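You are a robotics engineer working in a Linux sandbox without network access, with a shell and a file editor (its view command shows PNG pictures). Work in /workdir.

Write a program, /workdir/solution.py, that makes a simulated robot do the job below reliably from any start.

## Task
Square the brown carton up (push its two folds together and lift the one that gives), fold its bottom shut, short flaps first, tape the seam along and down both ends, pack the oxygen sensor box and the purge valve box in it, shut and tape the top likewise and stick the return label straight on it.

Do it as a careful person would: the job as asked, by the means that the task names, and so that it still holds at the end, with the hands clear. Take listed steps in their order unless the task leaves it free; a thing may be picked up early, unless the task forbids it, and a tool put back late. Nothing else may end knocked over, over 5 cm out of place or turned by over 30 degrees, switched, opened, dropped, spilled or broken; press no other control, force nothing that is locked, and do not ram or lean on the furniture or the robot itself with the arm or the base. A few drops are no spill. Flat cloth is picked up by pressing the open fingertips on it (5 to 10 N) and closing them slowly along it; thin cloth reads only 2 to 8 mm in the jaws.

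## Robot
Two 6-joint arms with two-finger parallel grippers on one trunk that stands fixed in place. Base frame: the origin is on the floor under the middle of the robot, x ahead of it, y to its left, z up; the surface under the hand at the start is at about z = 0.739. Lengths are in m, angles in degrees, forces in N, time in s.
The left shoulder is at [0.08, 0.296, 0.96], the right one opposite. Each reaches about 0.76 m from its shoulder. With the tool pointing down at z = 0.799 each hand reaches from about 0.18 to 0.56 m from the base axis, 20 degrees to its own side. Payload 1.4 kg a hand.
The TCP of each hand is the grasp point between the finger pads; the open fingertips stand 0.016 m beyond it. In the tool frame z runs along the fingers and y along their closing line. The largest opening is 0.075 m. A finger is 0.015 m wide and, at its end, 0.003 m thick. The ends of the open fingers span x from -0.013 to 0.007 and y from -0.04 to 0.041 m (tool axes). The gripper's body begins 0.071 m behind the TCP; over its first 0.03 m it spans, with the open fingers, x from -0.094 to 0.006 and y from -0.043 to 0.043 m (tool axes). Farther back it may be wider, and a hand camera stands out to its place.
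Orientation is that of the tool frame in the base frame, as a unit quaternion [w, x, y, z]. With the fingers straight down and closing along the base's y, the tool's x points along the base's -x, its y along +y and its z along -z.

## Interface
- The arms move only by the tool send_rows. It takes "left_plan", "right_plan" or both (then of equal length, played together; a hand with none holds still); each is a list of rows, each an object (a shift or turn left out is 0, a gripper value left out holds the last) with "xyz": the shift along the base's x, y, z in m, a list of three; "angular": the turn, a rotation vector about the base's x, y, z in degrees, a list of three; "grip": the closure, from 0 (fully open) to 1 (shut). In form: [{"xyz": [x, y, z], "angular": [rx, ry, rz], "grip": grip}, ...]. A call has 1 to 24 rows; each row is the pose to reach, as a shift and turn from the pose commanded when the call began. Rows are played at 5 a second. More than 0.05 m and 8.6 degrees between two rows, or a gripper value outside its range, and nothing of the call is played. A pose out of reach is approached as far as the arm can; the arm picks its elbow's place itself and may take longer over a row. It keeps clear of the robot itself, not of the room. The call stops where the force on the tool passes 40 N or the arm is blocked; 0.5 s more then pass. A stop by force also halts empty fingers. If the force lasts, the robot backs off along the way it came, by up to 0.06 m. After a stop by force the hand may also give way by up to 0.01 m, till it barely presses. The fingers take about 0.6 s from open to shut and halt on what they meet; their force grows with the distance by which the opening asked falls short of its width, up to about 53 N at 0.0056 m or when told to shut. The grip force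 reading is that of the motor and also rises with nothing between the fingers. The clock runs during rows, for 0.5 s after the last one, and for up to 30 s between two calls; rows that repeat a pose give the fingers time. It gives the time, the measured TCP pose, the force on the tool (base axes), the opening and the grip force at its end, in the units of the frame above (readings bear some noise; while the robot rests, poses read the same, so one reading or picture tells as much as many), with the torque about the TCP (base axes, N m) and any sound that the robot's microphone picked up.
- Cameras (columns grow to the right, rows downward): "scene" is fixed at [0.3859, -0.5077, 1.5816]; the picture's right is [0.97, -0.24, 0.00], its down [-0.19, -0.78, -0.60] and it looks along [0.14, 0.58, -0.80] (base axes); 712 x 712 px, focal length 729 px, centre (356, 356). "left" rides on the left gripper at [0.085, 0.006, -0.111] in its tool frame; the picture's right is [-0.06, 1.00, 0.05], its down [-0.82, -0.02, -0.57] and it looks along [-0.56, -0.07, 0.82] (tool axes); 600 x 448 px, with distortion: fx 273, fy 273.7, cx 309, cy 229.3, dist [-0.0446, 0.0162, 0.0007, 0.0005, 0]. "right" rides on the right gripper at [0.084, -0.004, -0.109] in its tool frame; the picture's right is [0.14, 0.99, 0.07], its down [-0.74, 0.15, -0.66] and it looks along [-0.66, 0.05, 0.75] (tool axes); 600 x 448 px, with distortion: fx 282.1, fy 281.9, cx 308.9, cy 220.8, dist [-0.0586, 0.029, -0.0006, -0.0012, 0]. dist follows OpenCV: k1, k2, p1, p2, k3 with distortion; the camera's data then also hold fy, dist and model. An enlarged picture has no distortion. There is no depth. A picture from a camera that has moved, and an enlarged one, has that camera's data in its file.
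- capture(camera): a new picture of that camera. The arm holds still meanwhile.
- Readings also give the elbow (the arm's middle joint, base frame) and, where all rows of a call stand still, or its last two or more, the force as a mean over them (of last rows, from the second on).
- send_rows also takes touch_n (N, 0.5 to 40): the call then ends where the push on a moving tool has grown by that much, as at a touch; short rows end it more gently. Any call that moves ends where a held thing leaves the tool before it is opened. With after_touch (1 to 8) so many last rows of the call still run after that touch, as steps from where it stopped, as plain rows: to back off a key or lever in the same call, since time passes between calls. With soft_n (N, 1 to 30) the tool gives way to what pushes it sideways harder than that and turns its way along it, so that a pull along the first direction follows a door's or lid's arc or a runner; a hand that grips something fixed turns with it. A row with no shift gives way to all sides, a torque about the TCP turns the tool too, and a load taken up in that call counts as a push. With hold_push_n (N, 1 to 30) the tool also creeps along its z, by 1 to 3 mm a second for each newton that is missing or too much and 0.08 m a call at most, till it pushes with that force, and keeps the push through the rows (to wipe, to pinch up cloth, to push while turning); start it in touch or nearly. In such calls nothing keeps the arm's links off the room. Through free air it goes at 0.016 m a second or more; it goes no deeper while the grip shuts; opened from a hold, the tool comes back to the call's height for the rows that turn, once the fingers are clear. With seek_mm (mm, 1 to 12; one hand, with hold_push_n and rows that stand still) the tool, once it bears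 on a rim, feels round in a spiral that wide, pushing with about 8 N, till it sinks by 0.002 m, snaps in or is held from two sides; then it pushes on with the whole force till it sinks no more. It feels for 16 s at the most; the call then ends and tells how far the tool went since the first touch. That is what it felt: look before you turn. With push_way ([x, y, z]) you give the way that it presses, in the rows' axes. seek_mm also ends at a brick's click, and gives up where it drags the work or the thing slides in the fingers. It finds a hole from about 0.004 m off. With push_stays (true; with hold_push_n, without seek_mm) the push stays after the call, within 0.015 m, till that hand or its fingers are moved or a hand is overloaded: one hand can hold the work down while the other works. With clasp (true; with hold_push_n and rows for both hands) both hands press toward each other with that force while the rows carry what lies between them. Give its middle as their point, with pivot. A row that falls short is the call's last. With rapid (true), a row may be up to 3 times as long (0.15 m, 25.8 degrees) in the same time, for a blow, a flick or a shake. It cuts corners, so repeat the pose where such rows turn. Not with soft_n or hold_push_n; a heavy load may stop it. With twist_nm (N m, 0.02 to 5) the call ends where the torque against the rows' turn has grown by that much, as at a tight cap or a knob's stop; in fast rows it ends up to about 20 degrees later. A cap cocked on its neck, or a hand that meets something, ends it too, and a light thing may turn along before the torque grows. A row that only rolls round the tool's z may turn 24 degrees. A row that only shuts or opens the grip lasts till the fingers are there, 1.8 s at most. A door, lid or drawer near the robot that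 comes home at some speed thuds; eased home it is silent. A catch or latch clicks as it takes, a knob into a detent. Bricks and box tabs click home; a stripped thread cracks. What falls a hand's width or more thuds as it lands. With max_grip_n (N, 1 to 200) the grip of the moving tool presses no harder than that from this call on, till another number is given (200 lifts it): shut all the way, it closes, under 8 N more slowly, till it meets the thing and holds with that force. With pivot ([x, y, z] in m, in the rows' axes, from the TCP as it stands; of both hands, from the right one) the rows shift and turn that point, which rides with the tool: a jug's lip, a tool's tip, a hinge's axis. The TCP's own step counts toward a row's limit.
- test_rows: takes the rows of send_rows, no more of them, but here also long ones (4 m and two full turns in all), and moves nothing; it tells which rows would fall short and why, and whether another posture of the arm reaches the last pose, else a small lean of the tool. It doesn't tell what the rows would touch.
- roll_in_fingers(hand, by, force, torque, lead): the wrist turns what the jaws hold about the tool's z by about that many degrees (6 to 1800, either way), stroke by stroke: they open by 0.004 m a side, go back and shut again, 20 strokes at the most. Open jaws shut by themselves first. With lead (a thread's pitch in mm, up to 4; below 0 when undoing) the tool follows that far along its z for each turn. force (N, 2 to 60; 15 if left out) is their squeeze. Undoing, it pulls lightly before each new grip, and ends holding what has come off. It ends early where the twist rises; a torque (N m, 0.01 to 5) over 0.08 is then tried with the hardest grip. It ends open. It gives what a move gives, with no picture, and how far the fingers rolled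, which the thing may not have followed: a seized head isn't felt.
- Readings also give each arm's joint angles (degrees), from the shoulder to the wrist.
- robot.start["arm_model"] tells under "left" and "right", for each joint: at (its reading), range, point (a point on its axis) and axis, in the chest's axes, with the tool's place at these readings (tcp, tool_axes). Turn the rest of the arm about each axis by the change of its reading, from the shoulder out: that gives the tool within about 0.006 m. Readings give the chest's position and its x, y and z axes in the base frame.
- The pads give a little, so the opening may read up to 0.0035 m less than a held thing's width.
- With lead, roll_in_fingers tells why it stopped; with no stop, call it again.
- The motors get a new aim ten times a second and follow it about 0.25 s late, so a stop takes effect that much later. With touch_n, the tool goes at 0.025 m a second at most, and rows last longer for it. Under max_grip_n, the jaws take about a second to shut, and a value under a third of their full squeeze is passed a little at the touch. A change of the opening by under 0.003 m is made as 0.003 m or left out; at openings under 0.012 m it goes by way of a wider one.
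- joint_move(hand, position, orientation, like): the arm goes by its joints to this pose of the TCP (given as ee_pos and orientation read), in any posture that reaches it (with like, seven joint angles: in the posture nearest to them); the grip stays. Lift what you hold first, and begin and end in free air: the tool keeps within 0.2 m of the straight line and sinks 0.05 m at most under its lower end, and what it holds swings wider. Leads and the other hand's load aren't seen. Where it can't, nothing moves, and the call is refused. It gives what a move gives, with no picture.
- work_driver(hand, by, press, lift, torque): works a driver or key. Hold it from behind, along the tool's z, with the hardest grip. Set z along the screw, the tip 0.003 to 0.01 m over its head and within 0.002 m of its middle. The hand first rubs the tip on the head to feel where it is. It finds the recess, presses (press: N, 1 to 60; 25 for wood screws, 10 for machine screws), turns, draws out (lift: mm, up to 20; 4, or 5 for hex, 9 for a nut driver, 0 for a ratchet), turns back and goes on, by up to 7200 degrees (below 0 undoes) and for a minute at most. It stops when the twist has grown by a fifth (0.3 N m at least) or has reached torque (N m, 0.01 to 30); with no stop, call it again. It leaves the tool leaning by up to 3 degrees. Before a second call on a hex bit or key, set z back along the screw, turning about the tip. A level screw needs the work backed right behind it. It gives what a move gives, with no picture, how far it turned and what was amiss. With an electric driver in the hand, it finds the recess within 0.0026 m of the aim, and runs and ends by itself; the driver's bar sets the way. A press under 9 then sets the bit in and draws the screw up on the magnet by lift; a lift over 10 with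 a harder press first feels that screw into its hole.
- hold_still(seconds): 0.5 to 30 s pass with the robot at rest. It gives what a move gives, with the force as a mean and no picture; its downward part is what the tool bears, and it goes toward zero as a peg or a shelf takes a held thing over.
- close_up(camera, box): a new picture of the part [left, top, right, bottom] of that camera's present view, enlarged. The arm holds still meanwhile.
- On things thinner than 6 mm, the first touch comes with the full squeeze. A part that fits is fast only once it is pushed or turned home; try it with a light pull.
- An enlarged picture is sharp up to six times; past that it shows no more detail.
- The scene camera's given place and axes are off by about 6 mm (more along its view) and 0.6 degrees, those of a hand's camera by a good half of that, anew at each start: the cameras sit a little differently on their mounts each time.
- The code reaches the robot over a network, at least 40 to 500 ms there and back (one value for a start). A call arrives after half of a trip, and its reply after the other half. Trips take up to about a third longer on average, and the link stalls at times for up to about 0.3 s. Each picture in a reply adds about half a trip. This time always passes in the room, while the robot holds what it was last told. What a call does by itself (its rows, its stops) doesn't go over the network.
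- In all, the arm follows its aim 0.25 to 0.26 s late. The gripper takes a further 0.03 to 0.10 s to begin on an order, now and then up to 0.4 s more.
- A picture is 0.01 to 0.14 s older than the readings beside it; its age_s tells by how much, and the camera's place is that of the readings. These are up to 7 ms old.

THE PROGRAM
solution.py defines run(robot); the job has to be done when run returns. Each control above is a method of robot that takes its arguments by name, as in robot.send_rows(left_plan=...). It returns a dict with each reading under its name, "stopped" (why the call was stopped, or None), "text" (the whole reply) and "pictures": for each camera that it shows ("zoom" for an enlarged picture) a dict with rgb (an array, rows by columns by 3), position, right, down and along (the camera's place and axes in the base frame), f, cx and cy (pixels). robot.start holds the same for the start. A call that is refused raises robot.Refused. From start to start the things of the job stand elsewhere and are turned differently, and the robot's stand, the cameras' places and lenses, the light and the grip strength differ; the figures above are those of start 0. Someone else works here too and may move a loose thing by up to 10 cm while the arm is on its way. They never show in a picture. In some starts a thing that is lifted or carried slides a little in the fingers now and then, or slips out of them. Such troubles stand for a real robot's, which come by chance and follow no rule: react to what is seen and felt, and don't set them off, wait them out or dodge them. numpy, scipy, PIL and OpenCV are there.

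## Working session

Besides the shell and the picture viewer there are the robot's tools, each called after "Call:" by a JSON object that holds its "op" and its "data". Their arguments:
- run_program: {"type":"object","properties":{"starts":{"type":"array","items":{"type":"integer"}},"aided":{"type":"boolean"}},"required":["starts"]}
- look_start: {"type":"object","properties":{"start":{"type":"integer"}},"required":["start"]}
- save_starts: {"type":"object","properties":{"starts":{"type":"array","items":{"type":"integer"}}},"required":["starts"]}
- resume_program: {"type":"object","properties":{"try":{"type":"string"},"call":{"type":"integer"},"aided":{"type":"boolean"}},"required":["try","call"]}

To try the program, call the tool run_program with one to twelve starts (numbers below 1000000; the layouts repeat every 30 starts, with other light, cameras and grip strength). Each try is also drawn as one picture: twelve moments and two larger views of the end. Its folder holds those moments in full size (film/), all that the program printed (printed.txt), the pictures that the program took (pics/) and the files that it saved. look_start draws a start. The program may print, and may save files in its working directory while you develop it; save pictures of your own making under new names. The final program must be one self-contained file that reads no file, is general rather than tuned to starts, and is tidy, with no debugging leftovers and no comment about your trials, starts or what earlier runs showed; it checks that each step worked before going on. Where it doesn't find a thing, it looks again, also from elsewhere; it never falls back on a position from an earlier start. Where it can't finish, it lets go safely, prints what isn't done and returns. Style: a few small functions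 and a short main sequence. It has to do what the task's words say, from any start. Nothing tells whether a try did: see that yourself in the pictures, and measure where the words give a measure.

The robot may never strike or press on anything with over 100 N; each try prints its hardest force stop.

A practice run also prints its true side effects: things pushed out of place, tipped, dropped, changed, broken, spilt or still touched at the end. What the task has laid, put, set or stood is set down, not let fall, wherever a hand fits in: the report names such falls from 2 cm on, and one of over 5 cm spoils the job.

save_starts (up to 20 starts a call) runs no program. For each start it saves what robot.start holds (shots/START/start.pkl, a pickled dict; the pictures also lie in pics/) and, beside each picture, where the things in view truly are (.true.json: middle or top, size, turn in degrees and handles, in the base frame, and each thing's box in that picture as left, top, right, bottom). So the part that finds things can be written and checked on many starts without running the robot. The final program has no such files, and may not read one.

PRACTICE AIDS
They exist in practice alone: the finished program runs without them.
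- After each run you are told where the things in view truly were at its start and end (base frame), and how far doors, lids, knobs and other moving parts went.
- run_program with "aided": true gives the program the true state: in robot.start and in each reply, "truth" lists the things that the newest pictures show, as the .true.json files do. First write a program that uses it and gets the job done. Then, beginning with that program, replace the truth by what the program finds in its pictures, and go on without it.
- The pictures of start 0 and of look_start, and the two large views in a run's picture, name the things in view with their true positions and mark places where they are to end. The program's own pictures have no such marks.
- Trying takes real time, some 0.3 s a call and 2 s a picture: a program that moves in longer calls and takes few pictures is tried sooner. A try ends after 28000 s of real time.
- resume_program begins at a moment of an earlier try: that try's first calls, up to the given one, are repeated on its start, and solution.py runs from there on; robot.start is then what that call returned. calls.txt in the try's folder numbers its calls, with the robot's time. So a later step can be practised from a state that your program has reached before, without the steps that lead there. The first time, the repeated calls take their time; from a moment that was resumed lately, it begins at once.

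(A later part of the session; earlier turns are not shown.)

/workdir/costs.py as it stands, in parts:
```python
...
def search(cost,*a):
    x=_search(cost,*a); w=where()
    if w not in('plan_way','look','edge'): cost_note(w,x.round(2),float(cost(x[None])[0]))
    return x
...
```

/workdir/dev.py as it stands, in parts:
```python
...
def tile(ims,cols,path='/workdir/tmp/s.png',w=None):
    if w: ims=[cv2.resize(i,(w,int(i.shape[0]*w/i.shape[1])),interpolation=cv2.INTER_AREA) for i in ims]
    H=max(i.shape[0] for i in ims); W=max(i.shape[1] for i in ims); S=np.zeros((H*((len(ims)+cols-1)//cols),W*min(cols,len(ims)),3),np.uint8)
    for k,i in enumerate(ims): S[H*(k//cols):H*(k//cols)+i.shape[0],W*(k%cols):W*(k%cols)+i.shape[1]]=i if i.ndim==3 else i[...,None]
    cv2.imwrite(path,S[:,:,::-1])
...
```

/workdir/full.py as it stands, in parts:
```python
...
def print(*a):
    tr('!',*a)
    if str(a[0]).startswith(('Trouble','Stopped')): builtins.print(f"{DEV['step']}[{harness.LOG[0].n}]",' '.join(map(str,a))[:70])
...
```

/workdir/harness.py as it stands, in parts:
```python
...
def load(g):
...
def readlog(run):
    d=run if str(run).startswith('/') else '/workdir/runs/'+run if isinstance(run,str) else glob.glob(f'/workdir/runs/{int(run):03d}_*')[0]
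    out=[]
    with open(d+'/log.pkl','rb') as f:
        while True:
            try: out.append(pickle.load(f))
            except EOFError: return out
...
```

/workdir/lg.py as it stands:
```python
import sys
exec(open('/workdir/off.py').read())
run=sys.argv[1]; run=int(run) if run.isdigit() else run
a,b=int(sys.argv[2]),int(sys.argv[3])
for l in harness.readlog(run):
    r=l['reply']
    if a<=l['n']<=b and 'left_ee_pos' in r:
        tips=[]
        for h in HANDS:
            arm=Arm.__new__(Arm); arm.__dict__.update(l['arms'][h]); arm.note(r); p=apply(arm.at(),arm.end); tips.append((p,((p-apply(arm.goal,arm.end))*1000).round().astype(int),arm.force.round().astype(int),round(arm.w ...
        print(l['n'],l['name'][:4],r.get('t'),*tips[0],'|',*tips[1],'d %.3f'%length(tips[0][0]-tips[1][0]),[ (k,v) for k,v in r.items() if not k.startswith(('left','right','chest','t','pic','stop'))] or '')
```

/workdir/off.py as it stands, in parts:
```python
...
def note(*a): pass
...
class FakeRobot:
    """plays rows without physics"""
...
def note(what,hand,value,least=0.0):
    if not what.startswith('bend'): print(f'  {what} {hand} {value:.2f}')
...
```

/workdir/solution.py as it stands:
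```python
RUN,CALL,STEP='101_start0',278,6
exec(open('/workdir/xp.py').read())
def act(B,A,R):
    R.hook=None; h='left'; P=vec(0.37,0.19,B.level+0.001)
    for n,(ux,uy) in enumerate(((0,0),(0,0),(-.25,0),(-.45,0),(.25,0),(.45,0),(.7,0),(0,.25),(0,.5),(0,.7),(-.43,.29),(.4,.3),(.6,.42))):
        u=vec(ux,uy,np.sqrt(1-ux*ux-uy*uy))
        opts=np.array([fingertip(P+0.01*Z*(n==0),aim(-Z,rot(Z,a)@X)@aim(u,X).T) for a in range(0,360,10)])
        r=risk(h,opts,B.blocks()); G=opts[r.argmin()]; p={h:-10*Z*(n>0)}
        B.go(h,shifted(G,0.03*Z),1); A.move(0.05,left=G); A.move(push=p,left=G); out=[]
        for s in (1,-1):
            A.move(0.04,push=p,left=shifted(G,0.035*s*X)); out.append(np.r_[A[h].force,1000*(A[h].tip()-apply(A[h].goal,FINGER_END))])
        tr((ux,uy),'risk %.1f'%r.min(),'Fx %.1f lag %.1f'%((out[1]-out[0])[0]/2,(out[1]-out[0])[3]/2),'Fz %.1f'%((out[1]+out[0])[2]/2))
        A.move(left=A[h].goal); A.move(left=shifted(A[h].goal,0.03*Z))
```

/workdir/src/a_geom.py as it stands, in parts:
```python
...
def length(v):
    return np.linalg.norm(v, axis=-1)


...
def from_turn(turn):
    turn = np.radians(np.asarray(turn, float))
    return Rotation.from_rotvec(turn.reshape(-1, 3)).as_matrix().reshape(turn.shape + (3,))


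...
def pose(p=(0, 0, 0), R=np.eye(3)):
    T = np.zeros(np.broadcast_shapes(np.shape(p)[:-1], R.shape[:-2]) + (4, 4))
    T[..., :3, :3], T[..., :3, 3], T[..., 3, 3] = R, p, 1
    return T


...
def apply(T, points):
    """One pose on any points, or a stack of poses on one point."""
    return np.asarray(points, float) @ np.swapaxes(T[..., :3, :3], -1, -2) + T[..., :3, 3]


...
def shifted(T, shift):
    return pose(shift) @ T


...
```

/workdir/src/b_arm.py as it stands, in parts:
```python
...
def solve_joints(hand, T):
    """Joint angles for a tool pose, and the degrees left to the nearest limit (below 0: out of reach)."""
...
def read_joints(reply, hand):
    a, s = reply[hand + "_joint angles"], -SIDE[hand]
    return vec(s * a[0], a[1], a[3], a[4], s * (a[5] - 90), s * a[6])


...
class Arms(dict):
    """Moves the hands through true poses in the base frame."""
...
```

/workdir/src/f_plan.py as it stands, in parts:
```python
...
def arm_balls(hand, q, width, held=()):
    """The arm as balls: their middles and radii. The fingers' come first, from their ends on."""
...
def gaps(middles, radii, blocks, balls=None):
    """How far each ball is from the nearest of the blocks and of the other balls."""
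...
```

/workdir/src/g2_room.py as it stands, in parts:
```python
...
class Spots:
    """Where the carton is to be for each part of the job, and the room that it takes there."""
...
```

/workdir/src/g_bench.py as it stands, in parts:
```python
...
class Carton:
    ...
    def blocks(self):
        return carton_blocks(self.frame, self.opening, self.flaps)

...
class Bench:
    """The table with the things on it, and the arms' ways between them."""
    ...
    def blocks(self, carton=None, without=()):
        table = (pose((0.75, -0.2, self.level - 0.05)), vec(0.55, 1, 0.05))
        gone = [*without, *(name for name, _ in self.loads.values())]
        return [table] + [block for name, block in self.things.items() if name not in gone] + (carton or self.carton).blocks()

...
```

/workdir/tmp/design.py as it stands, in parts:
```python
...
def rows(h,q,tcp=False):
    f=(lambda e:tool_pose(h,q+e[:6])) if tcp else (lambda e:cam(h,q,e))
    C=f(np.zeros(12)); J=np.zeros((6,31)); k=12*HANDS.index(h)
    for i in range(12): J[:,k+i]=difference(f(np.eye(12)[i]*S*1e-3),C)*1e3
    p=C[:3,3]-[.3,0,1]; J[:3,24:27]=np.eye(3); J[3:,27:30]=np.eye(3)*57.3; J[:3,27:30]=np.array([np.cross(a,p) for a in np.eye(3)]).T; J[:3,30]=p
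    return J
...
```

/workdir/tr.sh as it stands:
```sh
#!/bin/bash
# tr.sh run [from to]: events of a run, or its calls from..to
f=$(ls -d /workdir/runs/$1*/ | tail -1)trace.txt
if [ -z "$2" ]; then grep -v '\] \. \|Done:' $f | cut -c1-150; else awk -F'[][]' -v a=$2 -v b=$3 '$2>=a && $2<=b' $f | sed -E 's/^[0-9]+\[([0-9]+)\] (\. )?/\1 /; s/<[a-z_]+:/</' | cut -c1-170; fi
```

```bash
cd /workdir && cat > tmp/m.py <<'E'
exec(open('/workdir/off.py').read())
import re,glob,os
names=['fing']*24+['body']*9+['wrist']*3+['brack']*4+['cam']+['l3']*3+['fore']*4+['elbow']+['upper']*2
seen=set(); okb=[]; oka=[]
for d in sorted(glob.glob('runs/*/')):
    run=d[5:-1]
    if int(run[:3])<40 or not os.path.exists(d+'log.pkl'): continue
    try: L=harness.readlog(run)
    except Exception: continue
    for p,l in zip(L,L[1:]):
        r=l['reply']
        if l['name']!='send_rows' or not l.get('arms') or not p.get('arms'): continue
        key=(r['t'],tuple(r['left_ee_pos']))
        if key in seen: continue
        seen.add(key)
        def ordered(h,k):
            T=p['arms'][h]['told']; rows=l['args'].get(h+'_plan')
            return pose(T[:3,3]+rows[k]['xyz'],from_turn(rows[k]['angular'])@T[:3,:3]) if rows else T
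        def g(h,k):
            B={a:arm_balls(a,solve_joints(a,ordered(a,k))[0],r[a+'_grip_width']) for a in HANDS}
            gb=gaps(*B[h],TRUNK); D=length(B[h][0][:,None]-B[OTHER[h]][0])-B[h][1][:,None]-B[OTHER[h]][1]; i,j=np.unravel_index(D.argmin(),D.shape)
            return (round(1000*gb.min()),names[gb.argmin()]),(round(1000*D.min()),names[i],names[j])
        m=re.search(r"(left|right) hand out of reach[^\n]*?\(row (\d+): the arm would meet the (other arm|robot's body); short by ([\d.]+) m",r['text'])
        try:
            if m:
                b,a=g(m[1],int(m[2])-1); print(run[:3],l['n'],m[1][0],m[3][-4:],'short',m[4],*(b if 'body' in m[3] else a),end=' | ')
            elif 'reach' not in r['text'] and not r['stopped']:
                for h in HANDS:
                    if h+'_plan' in l['args']: b,a=g(h,-1); okb.append(b); oka.append(a)
        except KeyError: pass
print(); print('passed body',sorted(okb)[:14]); print('passed arm',sorted(set(oka))[:24])
E
python3 tmp/m.py
```

```text
043 98 l  arm short 0.006 -6 cam l3 | 043 99 l  arm short 0.012 -7 cam wrist | 043 100 r  arm short 0.014 -14 wrist cam | 043 103 r  arm short 0.005 -4 l3 cam | 076 222 r  arm short 0.009 -22 body elbow | 076 223 r  arm short 0.012 -11 body elbow | 076 224 r  arm short 0.01 -1 body elbow | 076 225 r  arm short 0.027 27 body elbow | 076 226 r  arm short 0.012 37 body elbow | 079 480 l  arm short 0.007 0 body fing | 079 483 l  arm short 0.011 -2 body fing | 079 486 l  arm short 0.013 -3 body fing | 083 113 l  arm short 0.008 -4 fing body | 083 114 l  arm short 0.006 -7 body body | 085 234 l  arm short 0.005 -14 l3 wrist | 087 246 l  arm short 0.004 -9 l3 l3 | 087 249 l  arm short 0.03 4 l3 l3 | 087 72 l body short 0.005 -11 wrist | 087 75 l body short 0.039 3 wrist | 096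 171 r body short 0.004 2 cam | 096 177 r body short 0.027 61 cam | 101 372 l  arm short 0.009 0 l3 fing | 101 373 l  arm short 0.005 -2 l3 fing | 101 375 l  arm short 0.039 7 l3 fing | 101 423 l body short 0.01 -82 l3 | 101 426 l body short 0.014 12 l3 | 101 455 r body short 0.005 41 cam | 101 317 l  arm short 0.034 -27 l3 l3 | 101 320 l  arm short 0.042 -9 l3 l3 | 101 466 r  arm short 0.006 -17 body elbow | 101 526 r  arm short 0.008 -10 body elbow | 101 591 r  arm short 0.004 -21 body elbow | 101 651 r  arm short 0.007 -22 body elbow | 
passed body [(-83, 'l3'), (-50, 'l3'), (-49, 'elbow'), (-47, 'elbow'), (-45, 'l3'), (-45, 'l3'), (-45, 'l3'), (-40, 'l3'), (-40, 'l3'), (-38, 'elbow'), (-38, 'l3'), (-38, 'l3'), (-35, 'cam'), (-34, 'elbow')]
passed arm [(-30, 'l3', 'l3'), (-28, 'upper', 'body'), (-26, 'upper', 'body'), (-19, 'body', 'body'), (-19, 'upper', 'body'), (-17, 'l3', 'wrist'), (-11, 'body', 'elbow'), (-11, 'l3', 'wrist'), (-9, 'cam', 'l3'), (-9, 'l3', 'l3'), (-5, 'body', 'fing'), (-5, 'fing', 'body'), (-4, 'body', 'elbow'), (-3, 'fing', 'fing'), (-3, 'l3', 'l3'), (0, 'body', 'upper'), (0, 'l3', 'l3'), (0, 'upper', 'body'), (1, 'body', 'elbow'), (1, 'l3', 'l3'), (1, 'l3', 'wrist'), (1, 'wrist', 'l3'), (2, 'body', 'fing'), (2, 'fing', 'body')]
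```

```bash
cd /workdir && python3 - <<'E'
exec(open('/workdir/off.py').read())
import glob
for run,n,h in (('101_start1',455,'right'),(glob.glob('runs/096*')[0][5:],171,'right')):
    l=[l for l in harness.readlog(run) if l['n']==n][0]; q=read_joints(l['reply'],h); m,r=arm_balls(h,q,0); print(q.round(),'cam',m[40].round(3),'l3',m[41:44].round(3).tolist(),'elbow',m[48].round(3),'tip',m[0].round(3))
E
./tr.sh 101_start5 | awk -F'[][]' '$2>=330 && $2<=470' | grep -v found| cut -c1-120;  ./tr.sh 101_start5 452 470 | cut -c1-165
```

```text
[ -8. -28. 139.  49. -41. -13.] cam [ 0.13  -0.301  0.997] l3 [[0.294, -0.332, 1.118], [0.26, -0.327, 1.152], [0.203, -0.319, 1.163]] elbow [-0.045 -0.286  1.192] tip [ 0.254 -0.218  0.946]
[ 22. -10. 158. -35. -17.  -1.] cam [ 0.249 -0.209  0.873] l3 [[0.291, -0.205, 1.077], [0.246, -0.224, 1.076], [0.202, -0.242, 1.043]] elbow [ 0.037 -0.31   1.22 ] tip [ 0.374 -0.119  0.903]
9[344] seen 0.67 off 0 0 1, 0 0 -1 op 91 fl 1 1 0 30 / 91 fl 0 0 0 32
9[344] cost plan_crease [ 0.19 -0.06 -0.03] 0.69
9[361] seen 0.70 off 0 0 1, 0 0 0 op 91 fl 1 30 0 30 / 91 fl 0 32 0 32
9[388] seen 0.76 off 0 1 1, 0 0 0 op 91 fl 1 94 0 94 / 91 fl 0 92 0 92
10[388] STEP shutting and taping the top
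10[402] seen 0.66 off -1 1 1, 0 0 0 op 91 fl 1 94 20 94 / 90 fl 0 92 20 92
10[402] cost plan_crease [ 0.34 -0.3  -0.01] 0.67
10[417] seen 0.76 off -1 0 1, 0 0 0 op 91 fl 21 94 20 94 / 91 fl 20 88 20 88
10[466] ! [466] right hand out of reach, approached as far as the arm can row 14 (row 14: the arm would meet the other a
10[466] ! Trouble: out of reach
452 roll:119<129 off -1 -1 1, 0 0 0 op 91 fl 90 94 90 94 | -5 3 -7 F -1 0 22 ; 0 1 1 F 3 -6 -6 gun off 1 0 -6, -80 tilt 88 rip
453 roll:119<131 off -1 -1 1, 0 0 0 op 91 fl 90 94 90 94 | -5 3 -7 F -1 1 21 ; 1 0 2 F -1 0 -5 gun off 1 -2 -6, -80 tilt 88 
454 roll:119<132 off -1 -1 1, 0 0 0 op 91 fl 90 94 90 94 | -5 3 -7 F 1 0 21 ; -2 2 -1 F 4 0 -4 gun off 1 -3 -7, 86 tilt 88 
455 roll:119<133 off -1 -1 1, 0 0 0 op 91 fl 90 94 90 95 | -5 3 -7 F 1 0 21 ; -2 2 -1 F 1 1 4 gun off 1 -2 -7, 85 tilt 88 rip
456 roll:119<134 off -1 -1 1, 0 0 0 op 91 fl 90 94 90 95 | -5 3 -7 F 0 0 21 ; 3 -2 1 F -1 -2 4 gun off 2 -1 -7, 80 tilt 88 rip
457 hold_beside_seam:104<137 off -1 -1 1, 0 0 0 op 91 fl 90 94 90 95 | 0 2 -1 F -2 0 -2 ; 2 -2 1 F 0 -1 3 gun off 2 -2 -8, 80 tilt 88 
458 hold_beside_seam:105<137 off -1 -1 1, 0 0 0 op 91 fl 90 94 90 95 | 1 -2 0 F 2 -3 0 ; 3 -2 1 F 0 -1 4 gun off 2 -2 -8, 80 tilt 88 
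459 go:125<106 off -1 -1 1, 0 0 0 op 91 fl 90 94 90 95 | 2 -1 1 F 2 1 0 ; 3 -2 1 F 0 -1 4 gun off 2 -2 -8, 80 tilt 88 
460 hold_beside_seam:107<137 off -1 -1 1, 0 0 0 op 91 fl 90 94 90 95 | 2 -1 2 F 0 0 1 ; 3 -2 1 F -1 -2 3 gun off 2 -2 -8, 80 tilt 88 
461 hold_beside_seam:108<137 off -1 -1 1, 0 0 0 op 91 fl 90 94 90 95 | 2 -1 0 F -1 -1 22 ; 3 -2 1 F 0 -2 3 gun off 2 -2 -8, 80 tilt 88 
462 roll:119<139 off -1 -1 1, 0 0 0 op 91 fl 90 94 90 95 | 2 0 0 F -1 -2 24 ; 3 -3 1 F -1 -4 2 gun off 1 -2 -7, 80 tilt 88 rip
463 roll:119<139 off -1 -1 1, 0 0 0 op 91 fl 90 94 90 95 | 2 0 0 F 0 0 23 ; 0 -4 1 F -1 -3 3 gun off 1 -2 -7, 78 tilt 88 rip
464 roll:119<139 off -1 -1 1, 0 0 0 op 91 fl 90 94 90 95 | 2 0 0 F -1 0 24 ; 2 -4 1 F -1 -5 4 gun off 1 -1 -7, 75 tilt 88 rip, rip
465 roll:119<140 off -1 -1 1, 0 0 0 op 91 fl 90 94 90 95 | 2 0 0 F 0 0 24 ; 2 -4 2 F 1 -2 -5 gun off 2 -2 -8, 74 tilt 88 
466 ! [466] right hand out of reach, approached as far as the arm can row 14 (row 14: the arm would meet the other arm; short by 0.006 m and 1.0 degrees)
466 roll:119<141 off -1 -1 1, 0 0 0 op 91 fl 90 94 90 95 | 2 -1 0 F -1 1 23 ; 0 -2 18 F 0 -3 -5 gun off 2 -1 -7, 44 tilt 89 
466 ! Trouble: out of reach
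467 let_go:25 off -2 -1 1, 0 0 0 op 91 fl 90 94 90 95 | 1 0 1 F -4 -1 0 ; 0 0 0 F 0 -3 -4 gun off 2 -1 -7, 44 tilt 89 
468 let_go:32 off 0 0 1, 0 0 -1 op 91 fl 90 94 90 95 | -4 -4 13 F -3 0 4 ; 0 0 0 F -1 -2 -4 gun off 2 -1 -7, 44 tilt 89 
469 let_go:34 off 3 41 6, 2 -3 0 op 91 fl 90 93 90 95 | -3 -3 -10 F 1 -3 -6 ; -5 27 5 F -2 1 -3 gun off -1 -3 -6, 48 tilt 91 
470 let_go:25 off 3 45 6, 2 -2 0 op 91 fl 90 93 90 95 | -3 1 -10 F 0 -1 -4 ; 3 15 16 F 0 -2 -6 gun off 1 -3 -8, 49 tilt 93 
```

```bash
cd /workdir && python3 - <<'E'
exec(open('/workdir/off.py').read())
L={l['n']:l for l in harness.readlog('101_start5')}
for n in (466,526):
    l=L[n]; print(len(l['args']['right_plan']),[x for x in l['reply']['text'].split('\n') if 'reach' in x or 'command' in x], l['reply']['stopped'])
for n in (461,465,466):
    for h in HANDS:
        q=read_joints(L[n]['reply'],h); qt=solve_joints(h,L[n]['arms'][h]['told'])[0]; m,r=arm_balls(h,q,0); print(n,h,q.round(),qt.round(),'elbow',m[48].round(3),'body',m[[24,30]].round(3).tolist(),'wrist',m[35].round(3))
E
./tr.sh 101_start2 | awk -F'[][]' '$2>=308 && $2<=330' | cut -c1-140; ./tr.sh 101_start2 | awk -F'[][]' '$2>=545' | cut -c1-140 | head -20
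```

```text
18 ['right hand out of reach, approached as far as the arm can: row 14 (row 14: the arm would meet the other arm; short by 0.006 m and 1.0 degrees)'] None
18 ['right hand out of reach, approached as far as the arm can: row 11 (row 11: the arm would meet the other arm; short by 0.008 m and 2.0 degrees)'] None
461 left [-10.  38. 114.  -6.  65.  -3.] [-10.  44. 118.  -1.  49.   1.] elbow [0.238 0.27  1.169] body [[0.413, 0.142, 0.896], [0.467, 0.135, 0.93]] wrist [0.447 0.24  0.924]
461 right [ 33.  -9. 141. -36.   5. -10.] [ 33.  -7. 141. -32.   5. -10.] elbow [ 0.043 -0.311  1.221] body [[0.387, -0.139, 1.06], [0.387, -0.126, 1.123]] wrist [ 0.287 -0.153  1.096]
465 left [-10.  38. 114.  -6.  65.  -3.] [-10.  44. 118.  -1.  49.   1.] elbow [0.238 0.27  1.169] body [[0.413, 0.142, 0.896], [0.466, 0.135, 0.93]] wrist [0.447 0.24  0.924]
465 right [ 66.   8. 123. -34.  39. -10.] [ 66.   7. 122. -36.  40. -11.] elbow [ 0.083 -0.249  1.222] body [[0.3, 0.029, 1.064], [0.299, 0.047, 1.125]] wrist [0.199 0.02  1.097]
466 left [-10.  38. 114.  -6.  65.  -3.] [-10.  44. 118.  -1.  49.   1.] elbow [0.238 0.27  1.169] body [[0.413, 0.142, 0.896], [0.466, 0.135, 0.93]] wrist [0.447 0.24  0.924]
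466 right [ 80.  33. 102. -38.  56. -39.] [ 83.  42.  95. -45.  60. -51.] elbow [ 0.088 -0.137  1.18 ] body [[0.237, 0.145, 1.03], [0.222, 0.188, 1.075]] wrist [0.13  0.145 1.039]
6[311] seen 0.78 off -1 3 1, 0 0 0 op 91 fl 0 1 1 1 / 91 fl 0 0 0 0
7[311] STEP packing the purge valve box
7[311] cost plan_box_grasp [-0.58  7.99  0.8  -0.64  0.87] 1.54
7[313] found green 0.89 green off -2 6 -4, -0 tilt 0
7[317] ! [317] left hand out of reach, approached as far as the arm can row 22 (row 22: the arm would meet the other arm; short by 0.034 m a
7[317] ! Trouble: out of reach
7[320] ! [320] left hand out of reach, approached as far as the arm can row 1 (row 1: the arm would meet the other arm; short by 0.042 m and
10[549] seen 0.80 off -1 2 1, 0 0 0 op 91 fl 90 95 90 95 / 90 fl 88 90 88 90
11[554] STEP sticking the label on
11[557] found label 0.85 label off 0 1 -6, 1 tilt 0
11[557] cost plan_label_grasp [-35.99  50.    -0.29] 3.52
11[603] found label 0.83 label off -39 5 -23, -1 tilt 0
11[603] ! Trouble: the label is not straight on the carton
11[616] seen 0.80 off -2 2 1, 0 0 0 op 91 fl 90 95 90 95 / 91 fl 90 90 90 90
11[618] found label 0.87 label off -1 1 -6, 1 tilt 0
11[618] cost plan_label_grasp [-35.38  50.    -1.  ] 3.59
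11[664] found label 0.56 label off -40 7 -27, -0 tilt 0
11[664] ! Trouble: the label is not straight on the carton
11[678] seen 0.80 off -1 2 1, 0 0 0 op 91 fl 90 95 90 95 / 91 fl 90 90 90 90
11[680] found label 0.87 label off -1 1 -6, 1 tilt 0
11[680] cost plan_label_grasp [-35.05  50.    -0.19] 3.47
11[731] ! Trouble: the return label is not to be seen
11[744] seen 0.80 off -1 2 1, 0 0 0 op 91 fl 90 95 90 95 / 91 fl 90 90 90 90
11[746] found label 0.87 label off -1 1 -6, 1 tilt 0
11[746] cost plan_label_grasp [-34.65  50.    -0.17] 3.47
11[798] ! Trouble: the return label is not to be seen
11[817] seen 0.83 off -1 2 1, 0 0 0 op 91 fl 90 95 90 95 / 91 fl 90 90 90 90
```

```bash
cd /workdir && ./tr.sh 101_start2 557 566 | sed -E 's/ off [-0-9 ]+, [-0-9 ]+op [0-9]+ fl [-0-9 ]+\|/ |/' | cut -c1-120; python3 lg.py 101_start2 559 562 | cut -c1-80; ls runs/101_start2/view_5[5-9]* ; cat seen.py; python3 - <<'E'
exec(open('/workdir/off.py').read())
ims=[pickle.load(open(f'/workdir/runs/101_start2/view_{n}.pkl','rb'))[0]['rgb'] for n in (557,618)]
dev.tile(ims,2)
E
```

```text
557 found label 0.85 label off 0 1 -6, 1 tilt 0
557 cost plan_label_grasp [-35.99  50.    -0.29] 3.52
558 go:125<46 | 16 38 88 F 1 -1 0 ; -1 -1 1 F -4 0 0 
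559 go:125<46 | 12 -1 17 F 0 2 4 ; -1 -1 1 F -4 1 -1 
560 stick_label:48 | -5 -5 0 F -7 3 2 ; -1 -1 1 F -4 0 0 
561 stick_label:49 | -6 -5 1 F -2 1 1 ; -1 -1 1 F -3 0 0 
562 stick_label:52 | 0 -1 -3 F -1 2 -2 ; -1 -1 1 F -3 0 0 
563 go:125<54 | 0 -1 -2 F -7 2 -1 ; -1 -1 1 F -2 0 0 
564 stick_label:55 | -1 -2 -1 F 2 -2 1 ; -1 -1 1 F -4 0 -1 
565 go:125<36 | -1 -2 0 F 2 -2 0 ; -12 -50 13 F -7 -4 -2 
566 go:125<36 | -1 -2 0 F 2 -1 -1 ; 1 0 1 F -6 -4 -1 
559 send 1231.2 [0.527 0.04  0.824] [12 -1 17] [0 2 4] 0.026 | [ 0.495 -0.168  0
560 send 1232.6 [0.548 0.052 0.807] [-5 -5  0] [-7  3  2] 0.026 | [ 0.495 -0.168
561 send 1233.6 [0.546 0.051 0.808] [-6 -5  1] [-2  1  1] 0.0 | [ 0.495 -0.168  
562 send 1236.6 [0.525 0.044 0.904] [ 0 -1 -3] [-1  2 -2] 0.0 | [ 0.495 -0.168  
runs/101_start2/view_55.pkl
runs/101_start2/view_552.pkl
runs/101_start2/view_554.pkl
runs/101_start2/view_557.pkl
runs/101_start2/view_56.pkl
"""recorded looks at the carton: cases() -> tag, views, bench dict, guess, true carton"""
import os; os.environ['OMP_NUM_THREADS']=os.environ['OPENBLAS_NUM_THREADS']='1'
exec(open('/workdir/off.py').read())
import glob,re
def view_of(run,n):
    d,b,fresh=pickle.load(open(f'/workdir/runs/{run}/view_{n}.pkl','rb'))
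    v=View.__new__(View); v.__dict__.update(d); v.maps={}; v.tones=np.log(cv2.GaussianBlur(v.rgb,(0,0),0.7).astype(np.float32)+60); return v,b,fresh
def cases(*runs):
    for run in runs:
        ns=sorted(int(f.split('_')[-1][:-4]) for f in glob.glob(f'/workdir/runs/{run}/view_*.pkl')); L=harness.readlog(run); R=types.SimpleNamespace(truth={})
        seen=[int(n) for n in re.findall(r'\[(\d+)\] seen',open(f'/workdir/runs/{run}/trace.txt').read())]
        for l in L:
            harness.Log.note(R,l['reply']); R.mem=l['mem']
            if l['n'] in seen:
                vs=[view_of(run,n) for n in [n for n in ns if n<=l['n']][-2:]]; e=Carton(**vs[0][1]['carton'])
                yield f"{run}:{l['n']}",[v[0] for v in vs],vs[0][1],e,canon(Carton(*harness.true_carton(R,globals(),None)),e)
```

View /workdir/tmp/s.png

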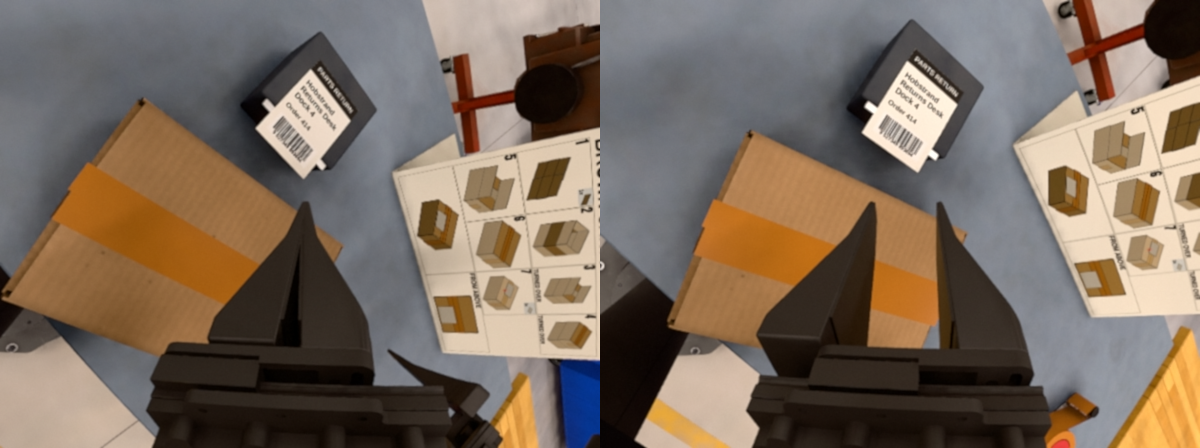

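```bash
cd /workdir && cat >> off.py <<'E'
def revived(run,k):
    n,d,arms=pickle.load(open(f'/workdir/runs/{run}/step_{k}.pkl','rb'))
    L=[l for l in harness.readlog(run) if l['n']<=n]; st=[l['reply'] for l in L if 'left_ee_pos' in l['reply']][-1]
    R=FakeRobot(st); A=R.A=Arms(R)
    for h in A: A[h].__dict__.update(arms[h]); A[h].note(st)
    B=Bench.__new__(Bench); B.__dict__.update(d); B.arms=A; B.carton=Carton(**d['carton']); B.spots=Spots.__new__(Spots); B.spots.__dict__.update(d['spots']); return B
E
python3 - <<'E'
exec(open('/workdir/off.py').read())
B=revived('101_start0',7); L={l['n']:l for l in harness.readlog('101_start0')}; a=L[299]['arms']['left']; T=a['told']; sag=inv(T)@a['goal']
for r in L[300]['args']['left_plan'][10:]:
    U=pose(T[:3,3]+r['xyz'],from_turn(r['angular'])@T[:3,:3]); U=shifted(U,(a['goal']-T)[:3,3]*(0,0,1))
    m,rad=arm_balls('left',solve_joints('left',U)[0],0.05,a['held']); g=gaps(m,rad,B.carton.blocks()); print((apply(U,FINGER_END)*1000).round(),round(1000*g[51:].min()),round(1000*g[:51].min()),end='; ')
E
```

```text
[502. 230. 889.] 97 93; [510. 206. 909.] 80 83; [516. 181. 914.] 64 72; [520. 155. 936.] 48 73; [523. 130. 941.] 35 66; [522. 105. 955.] 29 61; [521.  79. 968.] 25 60; [517.  57. 978.] 20 58; [512.  34. 988.] 21 61; [504.  15. 994.] 23 64; [ 497.   -4. 1000.] 28 69; [ 480.  -35. 1002.] 39 79; [462. -58. 995.] 40 81; [443. -76. 982.] 45 78; 
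```

```bash
cd /workdir && wc -l src/*.py && cat go.sh build.sh && cat src/m_main.py
```

```text
  140 src/a_geom.py
  231 src/b_arm.py
   66 src/c2_shapes.py
  127 src/c_camera.py
   87 src/e2_find.py
  115 src/e_fit.py
  103 src/f_plan.py
   88 src/g2_room.py
  211 src/g_bench.py
   83 src/h0_open.py
  101 src/h_turn.py
  137 src/i_flaps.py
  177 src/j_tape.py
   85 src/k_pack.py
   66 src/l_label.py
   69 src/m_main.py
 1886 total
#!/bin/bash
# go.sh UNTIL [run step]
F=None; [ -n "$2" ] && F="('$2',$3)" && python3 -c "import pickle;print('call',pickle.load(open('/workdir/runs/$2/step_$3.pkl','rb'))[0])"
printf "import sys; sys.path.insert(0,'/workdir')\nFROM=$F; UNTIL=$1\nexec(open('/workdir/full.py').read())\n$4\n_go=run\ndef run(robot): _go(robot)\n" > /workdir/solution.py
#!/bin/bash
cd /workdir && python3 -c "
import glob
open('solution.py','w').write(''.join(open(f).read() for f in sorted(glob.glob('src/*.py'))))" && python3 -c "import solution" && wc -l solution.py


# ------------------------------------------------------------------- the job

STEPS = (("setting the boxes aside", clear_boxes),
         ("laying the tape gun ready", park_gun),
         ("squaring the carton up", square_up),
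         ("standing it on its end", stand_on_end),
         ("folding the bottom's short flaps", fold_short_flaps),
         ("shutting and taping the bottom", shut_and_tape),
         ("turning the carton over", turn_over),
         ("packing the purge valve box", lambda bench: pack(bench, "green")),
         ("packing the oxygen sensor box", lambda bench: pack(bench, "blue")),
         ("folding the top's short flaps", fold_short_flaps),
         ("shutting and taping the top", shut_and_tape),
         ("sticking the label on", stick_label),
         ("putting the tape gun back", return_gun))


def let_go(bench):
    """Frees both hands: what they still hold goes back to where it was, and what they have lost is looked for."""
    arms, lost = bench.arms, {}
    for hand, arm in arms.items():
        with suppress(Stopped):
            arms.move(**{hand: arm.at()})
        if hand in bench.loads and arms.grip(hand, 1) < 0.01:
            name, grasp = lost[hand] = bench.loads[hand]
            under = (arm.goal @ inv(grasp) - bench.things[name][0])[:3, 3] * (1, 1, 0)
            bench.release(hand, shifted(bench.things[name][0], under), 0.03)
        elif hand not in bench.loads:
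            arm.carry()
            arms.grip(hand, 0.6)
        with suppress(Stopped):
            arms.move(**{hand: shifted(arm.goal @ pose(-0.04 * Z), 0.02 * Z)})
    for hand, (name, grasp) in list(bench.loads.items()):
        place, half = bench.things[name]
        bench.go(hand, shifted(place @ grasp, 0.05 * Z))
        arms.move(0.06, **{hand: place @ grasp})
        bench.release(hand, place, 0.07)
        arms.move(**{hand: shifted(place @ grasp, 0.07 * Z)})
    bench.withdraw(*HANDS)
    for hand, (name, _) in lost.items():
        bench.find(name, hand, [], 0.35)


def attempt(bench, step):
    """Does a step; where that goes wrong, frees the hands, looks at the carton and begins it again."""
    for tries in range(5):
        try:
            if tries:
                let_go(bench)
                bench.see_carton(*bench.carton.tumbled())
            return step(bench)
        except Failed as trouble:
            print("Trouble:", trouble)
    let_go(bench)
    raise Failed("a step went wrong five times")


def run(robot):
    steps = list(STEPS)
    try:
        bench = survey(Arms(robot))
        while steps:
            attempt(bench, steps[0][1])
            print("Done:", steps.pop(0)[0])
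        bench.withdraw(*HANDS)
    except (Failed, robot.Refused) as trouble:
        print(f"Stopped: {trouble}. Not done:", ", ".join(name for name, _ in steps))
```

```bash
cd /workdir && cat src/h_turn.py src/f_plan.py
```

```text
# -------------------------------------------------------- turning the carton

SCOOP = 18.0


def carry_carton(bench, goal):
    """Lifts the carton between two fingertips, so that it swings as it is to stand, and sets it down in that frame."""
    arms, carton = bench.arms, bench.carton
    pin = carton.balance() + 0.058 * goal[2, :3]
    end = carton.moved(goal).at_height(bench.level)
    tilt = wrap(angle_of(*goal[2, 1:3]) - angle_of(*carton.frame[2, 1:3]))
    stages = [carton.moved(carton.frame @ turned(X, share * tilt)).at_height(bench.level) for share in (0, 0.3, 0.6, 1)]
    start, stop = apply(carton.frame, pin), apply(end.frame, pin)
    heights = [apply(stage.frame, pin)[2] for stage in stages]
    top = max(heights) + 0.015
    points = [vec(*start[:2], z) for z in heights[:3] + [top]] + [vec(*stop[:2], top), stop]
    stages = [stage.moved(shifted(stage.frame, point - apply(stage.frame, pin))) for stage, point in zip(stages + [end, end], points)]
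    stages[4:4] = [carton.moved(blend(stages[3].frame, stages[4].frame, share)) for share in (0.25, 0.5, 0.75)]
    scenes = [(bench.blocks(stage),) for stage in stages]
    inward = {hand: [SIDE[hand] * stage.frame[:3, 0] for stage in stages] for hand in HANDS}
    paths = {}
    for hand in HANDS:
        tips = [apply(stage.frame, pin - SIDE[hand] * (LONG / 2 + BOARD + 0.002) * X) for stage in stages]
        paths[hand] = plan_stroke(hand, tips, scenes, lambda T, k: 0.15 * (1 - T[:, :3, 2] @ inward[hand][k]), 25)

    def tips_at(k, gap=0.0):
        return {hand: shifted(paths[hand][k], -gap * inward[hand][k]) for hand in HANDS}

    def squeeze(k):
        return {hand: 8 * inward[hand][k] for hand in HANDS}

    for hand, T in tips_at(0, 0.02).items():
        bench.go(hand, T, 1)
    arms.move(0.05, **tips_at(0))
    arms.move(push=squeeze(0), **tips_at(0))
    arms.move(0.07, push=squeeze(0), **{hand: path[1:4] for hand, path in paths.items()})
    arms.move(0.1, push=squeeze(8), **{hand: path[4:8] for hand, path in paths.items()})
    arms.move(0.05, push=squeeze(8), **tips_at(8))
    arms.move(**tips_at(8))
    arms.move(0.08, **tips_at(8, 0.03))
    bench.carton = end


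def plan_pinch(bench, goal, hand):
    """Poses that scoop up the edge of the lying tube's upper flap and tip the tube over its far edge onto its end."""
    carton, edge = bench.carton, vec(0, -DEEP / 2 - FLAP, (SHORT + BOARD) / 2)
    end = carton.moved(goal).at_height(bench.level)

    def tipped(base, angle, about):
        stage = base.moved(base.frame @ pose(about, rot(X, angle)) @ pose(-about))
        return stage.at_height(bench.level)

    raised, leant = tipped(carton, -52, edge), tipped(end, 32, -edge)
    stages = [tipped(carton, -SCOOP, edge), raised] \
        + [carton.moved(blend(raised.frame, leant.frame, share)).at_height(bench.level + 0.03) for share in (0, 0.5, 1)] \
        + [leant, tipped(end, 16, -edge), end]

    def poses(x):
        grasp = fingertip(edge + vec(x[..., 2], 0.028, 0), rot(Z, x[..., 0]) @ aim(Y, X) @ rot(Z, 180 * (x[..., 1] > 0)))
        path = [stage.frame @ grasp for stage in stages]
        return [shifted(path[0], apply(carton.frame, edge) - apply(stages[0].frame, edge))] + path + [path[-1] @ pose(-0.05 / cosd(x[..., :1]) * Z)]

    def cost(x):
        return sum(risk(hand, T, blocks, None, 0.03, (), 24) for T, blocks in zip(poses(x), scenes)) + (x[:, 0] / 150) ** 2 + (x[:, 2] / 0.06) ** 2

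    scenes = [bench.blocks(stage) for stage in [carton] + stages + [end]]
    x = search(cost, (-65, -1, -0.03), (65, 1, 0.03), 80, 5)
    return poses(x)


def stand_on_end(bench):
    arms, carton, goal, hand = bench.arms, bench.carton, bench.spots.bottom_up, "left"
    path = plan_pinch(bench, goal, hand)
    slope = carton.frame[:3, :3] @ rot(X, -SCOOP)
    ready = shifted(path[0], 0.014 * slope[:, 2])
    bench.go(hand, shifted(ready, -0.05 * slope[:, 1]), 0.35)
    arms.move(0.08, **{hand: [ready, shifted(ready, 0.025 * Z)]})
    arms.move(0.08, grips={hand: 1}, **{hand: shifted(path[0], 0.06 * Z)})
    arms.move(0.1, 30, **{hand: path[1:6]})
    arms.move(0.08, 25, **{hand: path[6:-1] + [shifted(path[-2], 0.022 * Z)] * 6 + [path[-2]]})
    arms.grip(hand, 0.6)
    arms.move(**{hand: path[-1]})
    bench.carton = carton.moved(goal).at_height(bench.level)
    bench.see_carton(carton)
    if bench.carton.frame[2, 1] > -0.9:
        raise Failed("the carton does not stand on its end")


def turn_over(bench):
    """Lays the carton on its side and then stands it on its bottom."""
    goal = bench.spots.top_up
    if bench.carton.flaps[FRONT] > 45:
        bench.carton = bench.carton.reversed()
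    for _ in range(5):
        if close_to(bench.carton.frame, goal, 0.02, 8):
            return
        carry_carton(bench, bench.spots.lying if bench.carton.frame[2, 1] > 0.5 else goal)
        bench.see_carton(*bench.carton.tumbled())
    raise Failed("the carton could not be turned over")


# ------------------------------------------------------------------ planning

FINGER_BALLS = ((0, 0.011, 0.003), (0.001, -0.001, 0.005), (-0.013, -0.001, 0.005), (0, -0.015, 0.006), (-0.013, -0.015, 0.006),
                (-0.026, -0.015, 0.006), (-0.002, -0.03, 0.009), (-0.021, -0.03, 0.009), (-0.04, -0.03, 0.009),
                (-0.006, -0.05, 0.014), (-0.035, -0.05, 0.014), (-0.064, -0.05, 0.014))
LINK_BALLS = {6: [(x, y, -0.074, 0.02) for x in (-0.012, -0.044, -0.076) for y in (-0.029, 0, 0.029)]
              + [(-0.044, 0, z, 0.033) for z in (-0.11, -0.14, -0.172)]
              + [(x, 0, -0.122, 0.01) for x in (0, 0.02, 0.04, 0.06)] + [(0.088, 0, -0.119, 0.022)],
              3: [(0.074, 0, 0.07, 0.038), (0.03, 0, 0.05, 0.035), (0, 0, 0, 0.045)],
              2: [(x, 0, 0.06, 0.04) for x in (0.06, 0.11, 0.16, 0.2)] + [(0, 0, 0, 0.1)],
              1: [(0, 0, z, 0.05) for z in (0.12, 0.2)]}
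TRUNK = [(pose((0, 0, 0.88)), vec(0.15, 0.42, 0.04)), (pose((0, 0, 0.45)), vec(0.08, 0.08, 0.45))]
ARM_GAP = 0.01


def arm_balls(hand, q, width, held=()):
    """The arm as balls: their middles and radii. The fingers' come first, from their ends on."""
    frames = link_frames(hand, q)
    fingers = [(x, side * (width / 2 + 0.8 * r), z, r) for x, z, r in FINGER_BALLS for side in (-1, 1)]
    groups = [(6, fingers)] + list(LINK_BALLS.items()) + [(6, held)] * (len(held) > 0)
    middles = [spread_out(frames[link], np.array(balls)[:, :3]) for link, balls in groups]
    return np.concatenate(middles, axis=-2), np.concatenate([np.array(balls)[:, 3] for _, balls in groups])


def gaps(middles, radii, blocks, balls=None):
    """How far each ball is from the nearest of the blocks and of the other balls."""
    points = middles.reshape(-1, 3).T.astype(np.float32)
    nearest = np.ones(points.shape[1], np.float32)
    for T, half in blocks:
        back = inv(T).astype(np.float32)
        out = abs(back[:3, :3] @ points + back[:3, 3:]) - half.astype(np.float32)[:, None]
        nearest = np.minimum(nearest, np.sqrt(np.sum(np.maximum(out, 0) ** 2, 0)) + np.minimum(out.max(0), 0))
    if balls is not None:
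        others, sizes = (a[balls[1] > 0.008].astype(np.float32) for a in balls)
        squares = np.sum(others ** 2, 1)[:, None] - 2 * others @ points + np.sum(points ** 2, 0)
        nearest = np.minimum(nearest, np.min(np.sqrt(abs(squares)) - sizes[:, None], 0) - ARM_GAP)
    return nearest.reshape(middles.shape[:-1]) - radii


def risk(hand, T, blocks, balls=None, width=0.0, held=(), touching=6, margin=0.0):
    """0 for poses that are well within reach and clear; 1 where a joint is at its limit or the arm touches."""
    q, spare = solve_joints(hand, T)
    middles, radii = arm_balls(hand, q, width, held)
    lack = np.maximum(0, 1 - (gaps(middles, radii, blocks + TRUNK, balls) - margin) / np.clip(radii, 0.005, 0.022))[..., touching:]
    return np.maximum(0, 1.3 - spare / 10) ** 2 + lack.max(-1) ** 2 + 0.02 * (np.sum(lack ** 2, -1) + (q[..., 5] / 100) ** 2)


def leaning(lean_x, lean_y, roll):
    """Tool axes: fingers down and camera toward the robot, rolled, then the fingers' ends swung along x and y."""
    return from_turn(vec(lean_y, -lean_x, 0)) @ rot(Z, roll) @ aim(-Z, -X)


def fingertip(point, R):
    return pose(point - R @ FINGER_END, R)


def smoothest(options, costs, turn):
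    """One of the orientations for each step, so that their costs and the turns between them add up to the least."""
    total, routes = costs[0], np.arange(len(costs[0]))[:, None]
    for before, now, cost in zip(options, options[1:], costs[1:]):
        sums = total + (3 - now.reshape(-1, 9) @ before.reshape(-1, 9).T) / np.radians(turn) ** 2
        total, routes = cost + sums.min(1), np.c_[routes[sums.argmin(1)], np.arange(len(cost))]
    return [option[k] for option, k in zip(options, routes[total.argmin()])]


def plan_stroke(hand, points, scenes, wish, turn=60):
    """Poses that lead the shut fingertips along points, clear of the blocks and balls that `scenes` has for each."""
    dice = np.random.default_rng(0)
    options = [leaning(*dice.uniform((-40, -90, -170), (100, 90, 170), (1500, 3)).T)] * len(points)
    for scatter in (16, 10, 6, 3, 0):
        stops = [fingertip(point, option) for point, option in zip(points, options)]
        costs = [risk(hand, T, *scene) + wish(T, k) for k, (T, scene) in enumerate(zip(stops, scenes))]
        best = smoothest(options, costs, turn)
        nudges = from_turn(np.r_[np.zeros((1, 3)), dice.normal(size=(200, 3)) * scatter])
        options = [nudges @ R for R in best]
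    return [fingertip(point, R) for point, R in zip(points, best)]


def plan_way(hand, start, goal, blocks, balls, width, held=()):
    """Poses that lead through free air from one pose to another."""
    a, b = solve_joints(hand, start)[0], solve_joints(hand, goal)[0]
    even = np.linspace(0, 1, int(np.clip(abs(b - a).max() / 4, 10, 26)))[1:-1, None]
    shares = even - 0.08 * np.sin(2 * np.pi * even)

    def way(x):
        bow = (x * abs(x) * vec(40, 45, 45, 45, 45, 45, 15, 18, 18, 20, 20, 20))[..., None, :]
        return tool_pose(hand, a + shares * (b - a) + np.sin(np.pi * even) * bow[..., :6] + np.sin(2 * np.pi * even) * bow[..., 6:])

    def risks(T):
        return risk(hand, T, blocks, balls, width, held, 0, 0.015 * np.sin(np.pi * even))

    def cost(x):
        T = way(x)
        ends = np.broadcast_to([start[:3, 3], goal[:3, 3]], (len(x), 2, 3))
        strides = length(np.diff(np.concatenate([ends[:, :1], T[..., :3, 3], ends[:, 1:]], 1), axis=1))
        return length(risks(T)) + 0.12 * np.sum(x ** 4, 1) + 4 * np.sum(strides ** 2, 1)

    T = way(np.zeros(12))
    if risks(T).max() > 0.25:
        T = way(search(cost, -np.ones(12), np.ones(12), 100, 8))
    return list(T) + [goal]
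```

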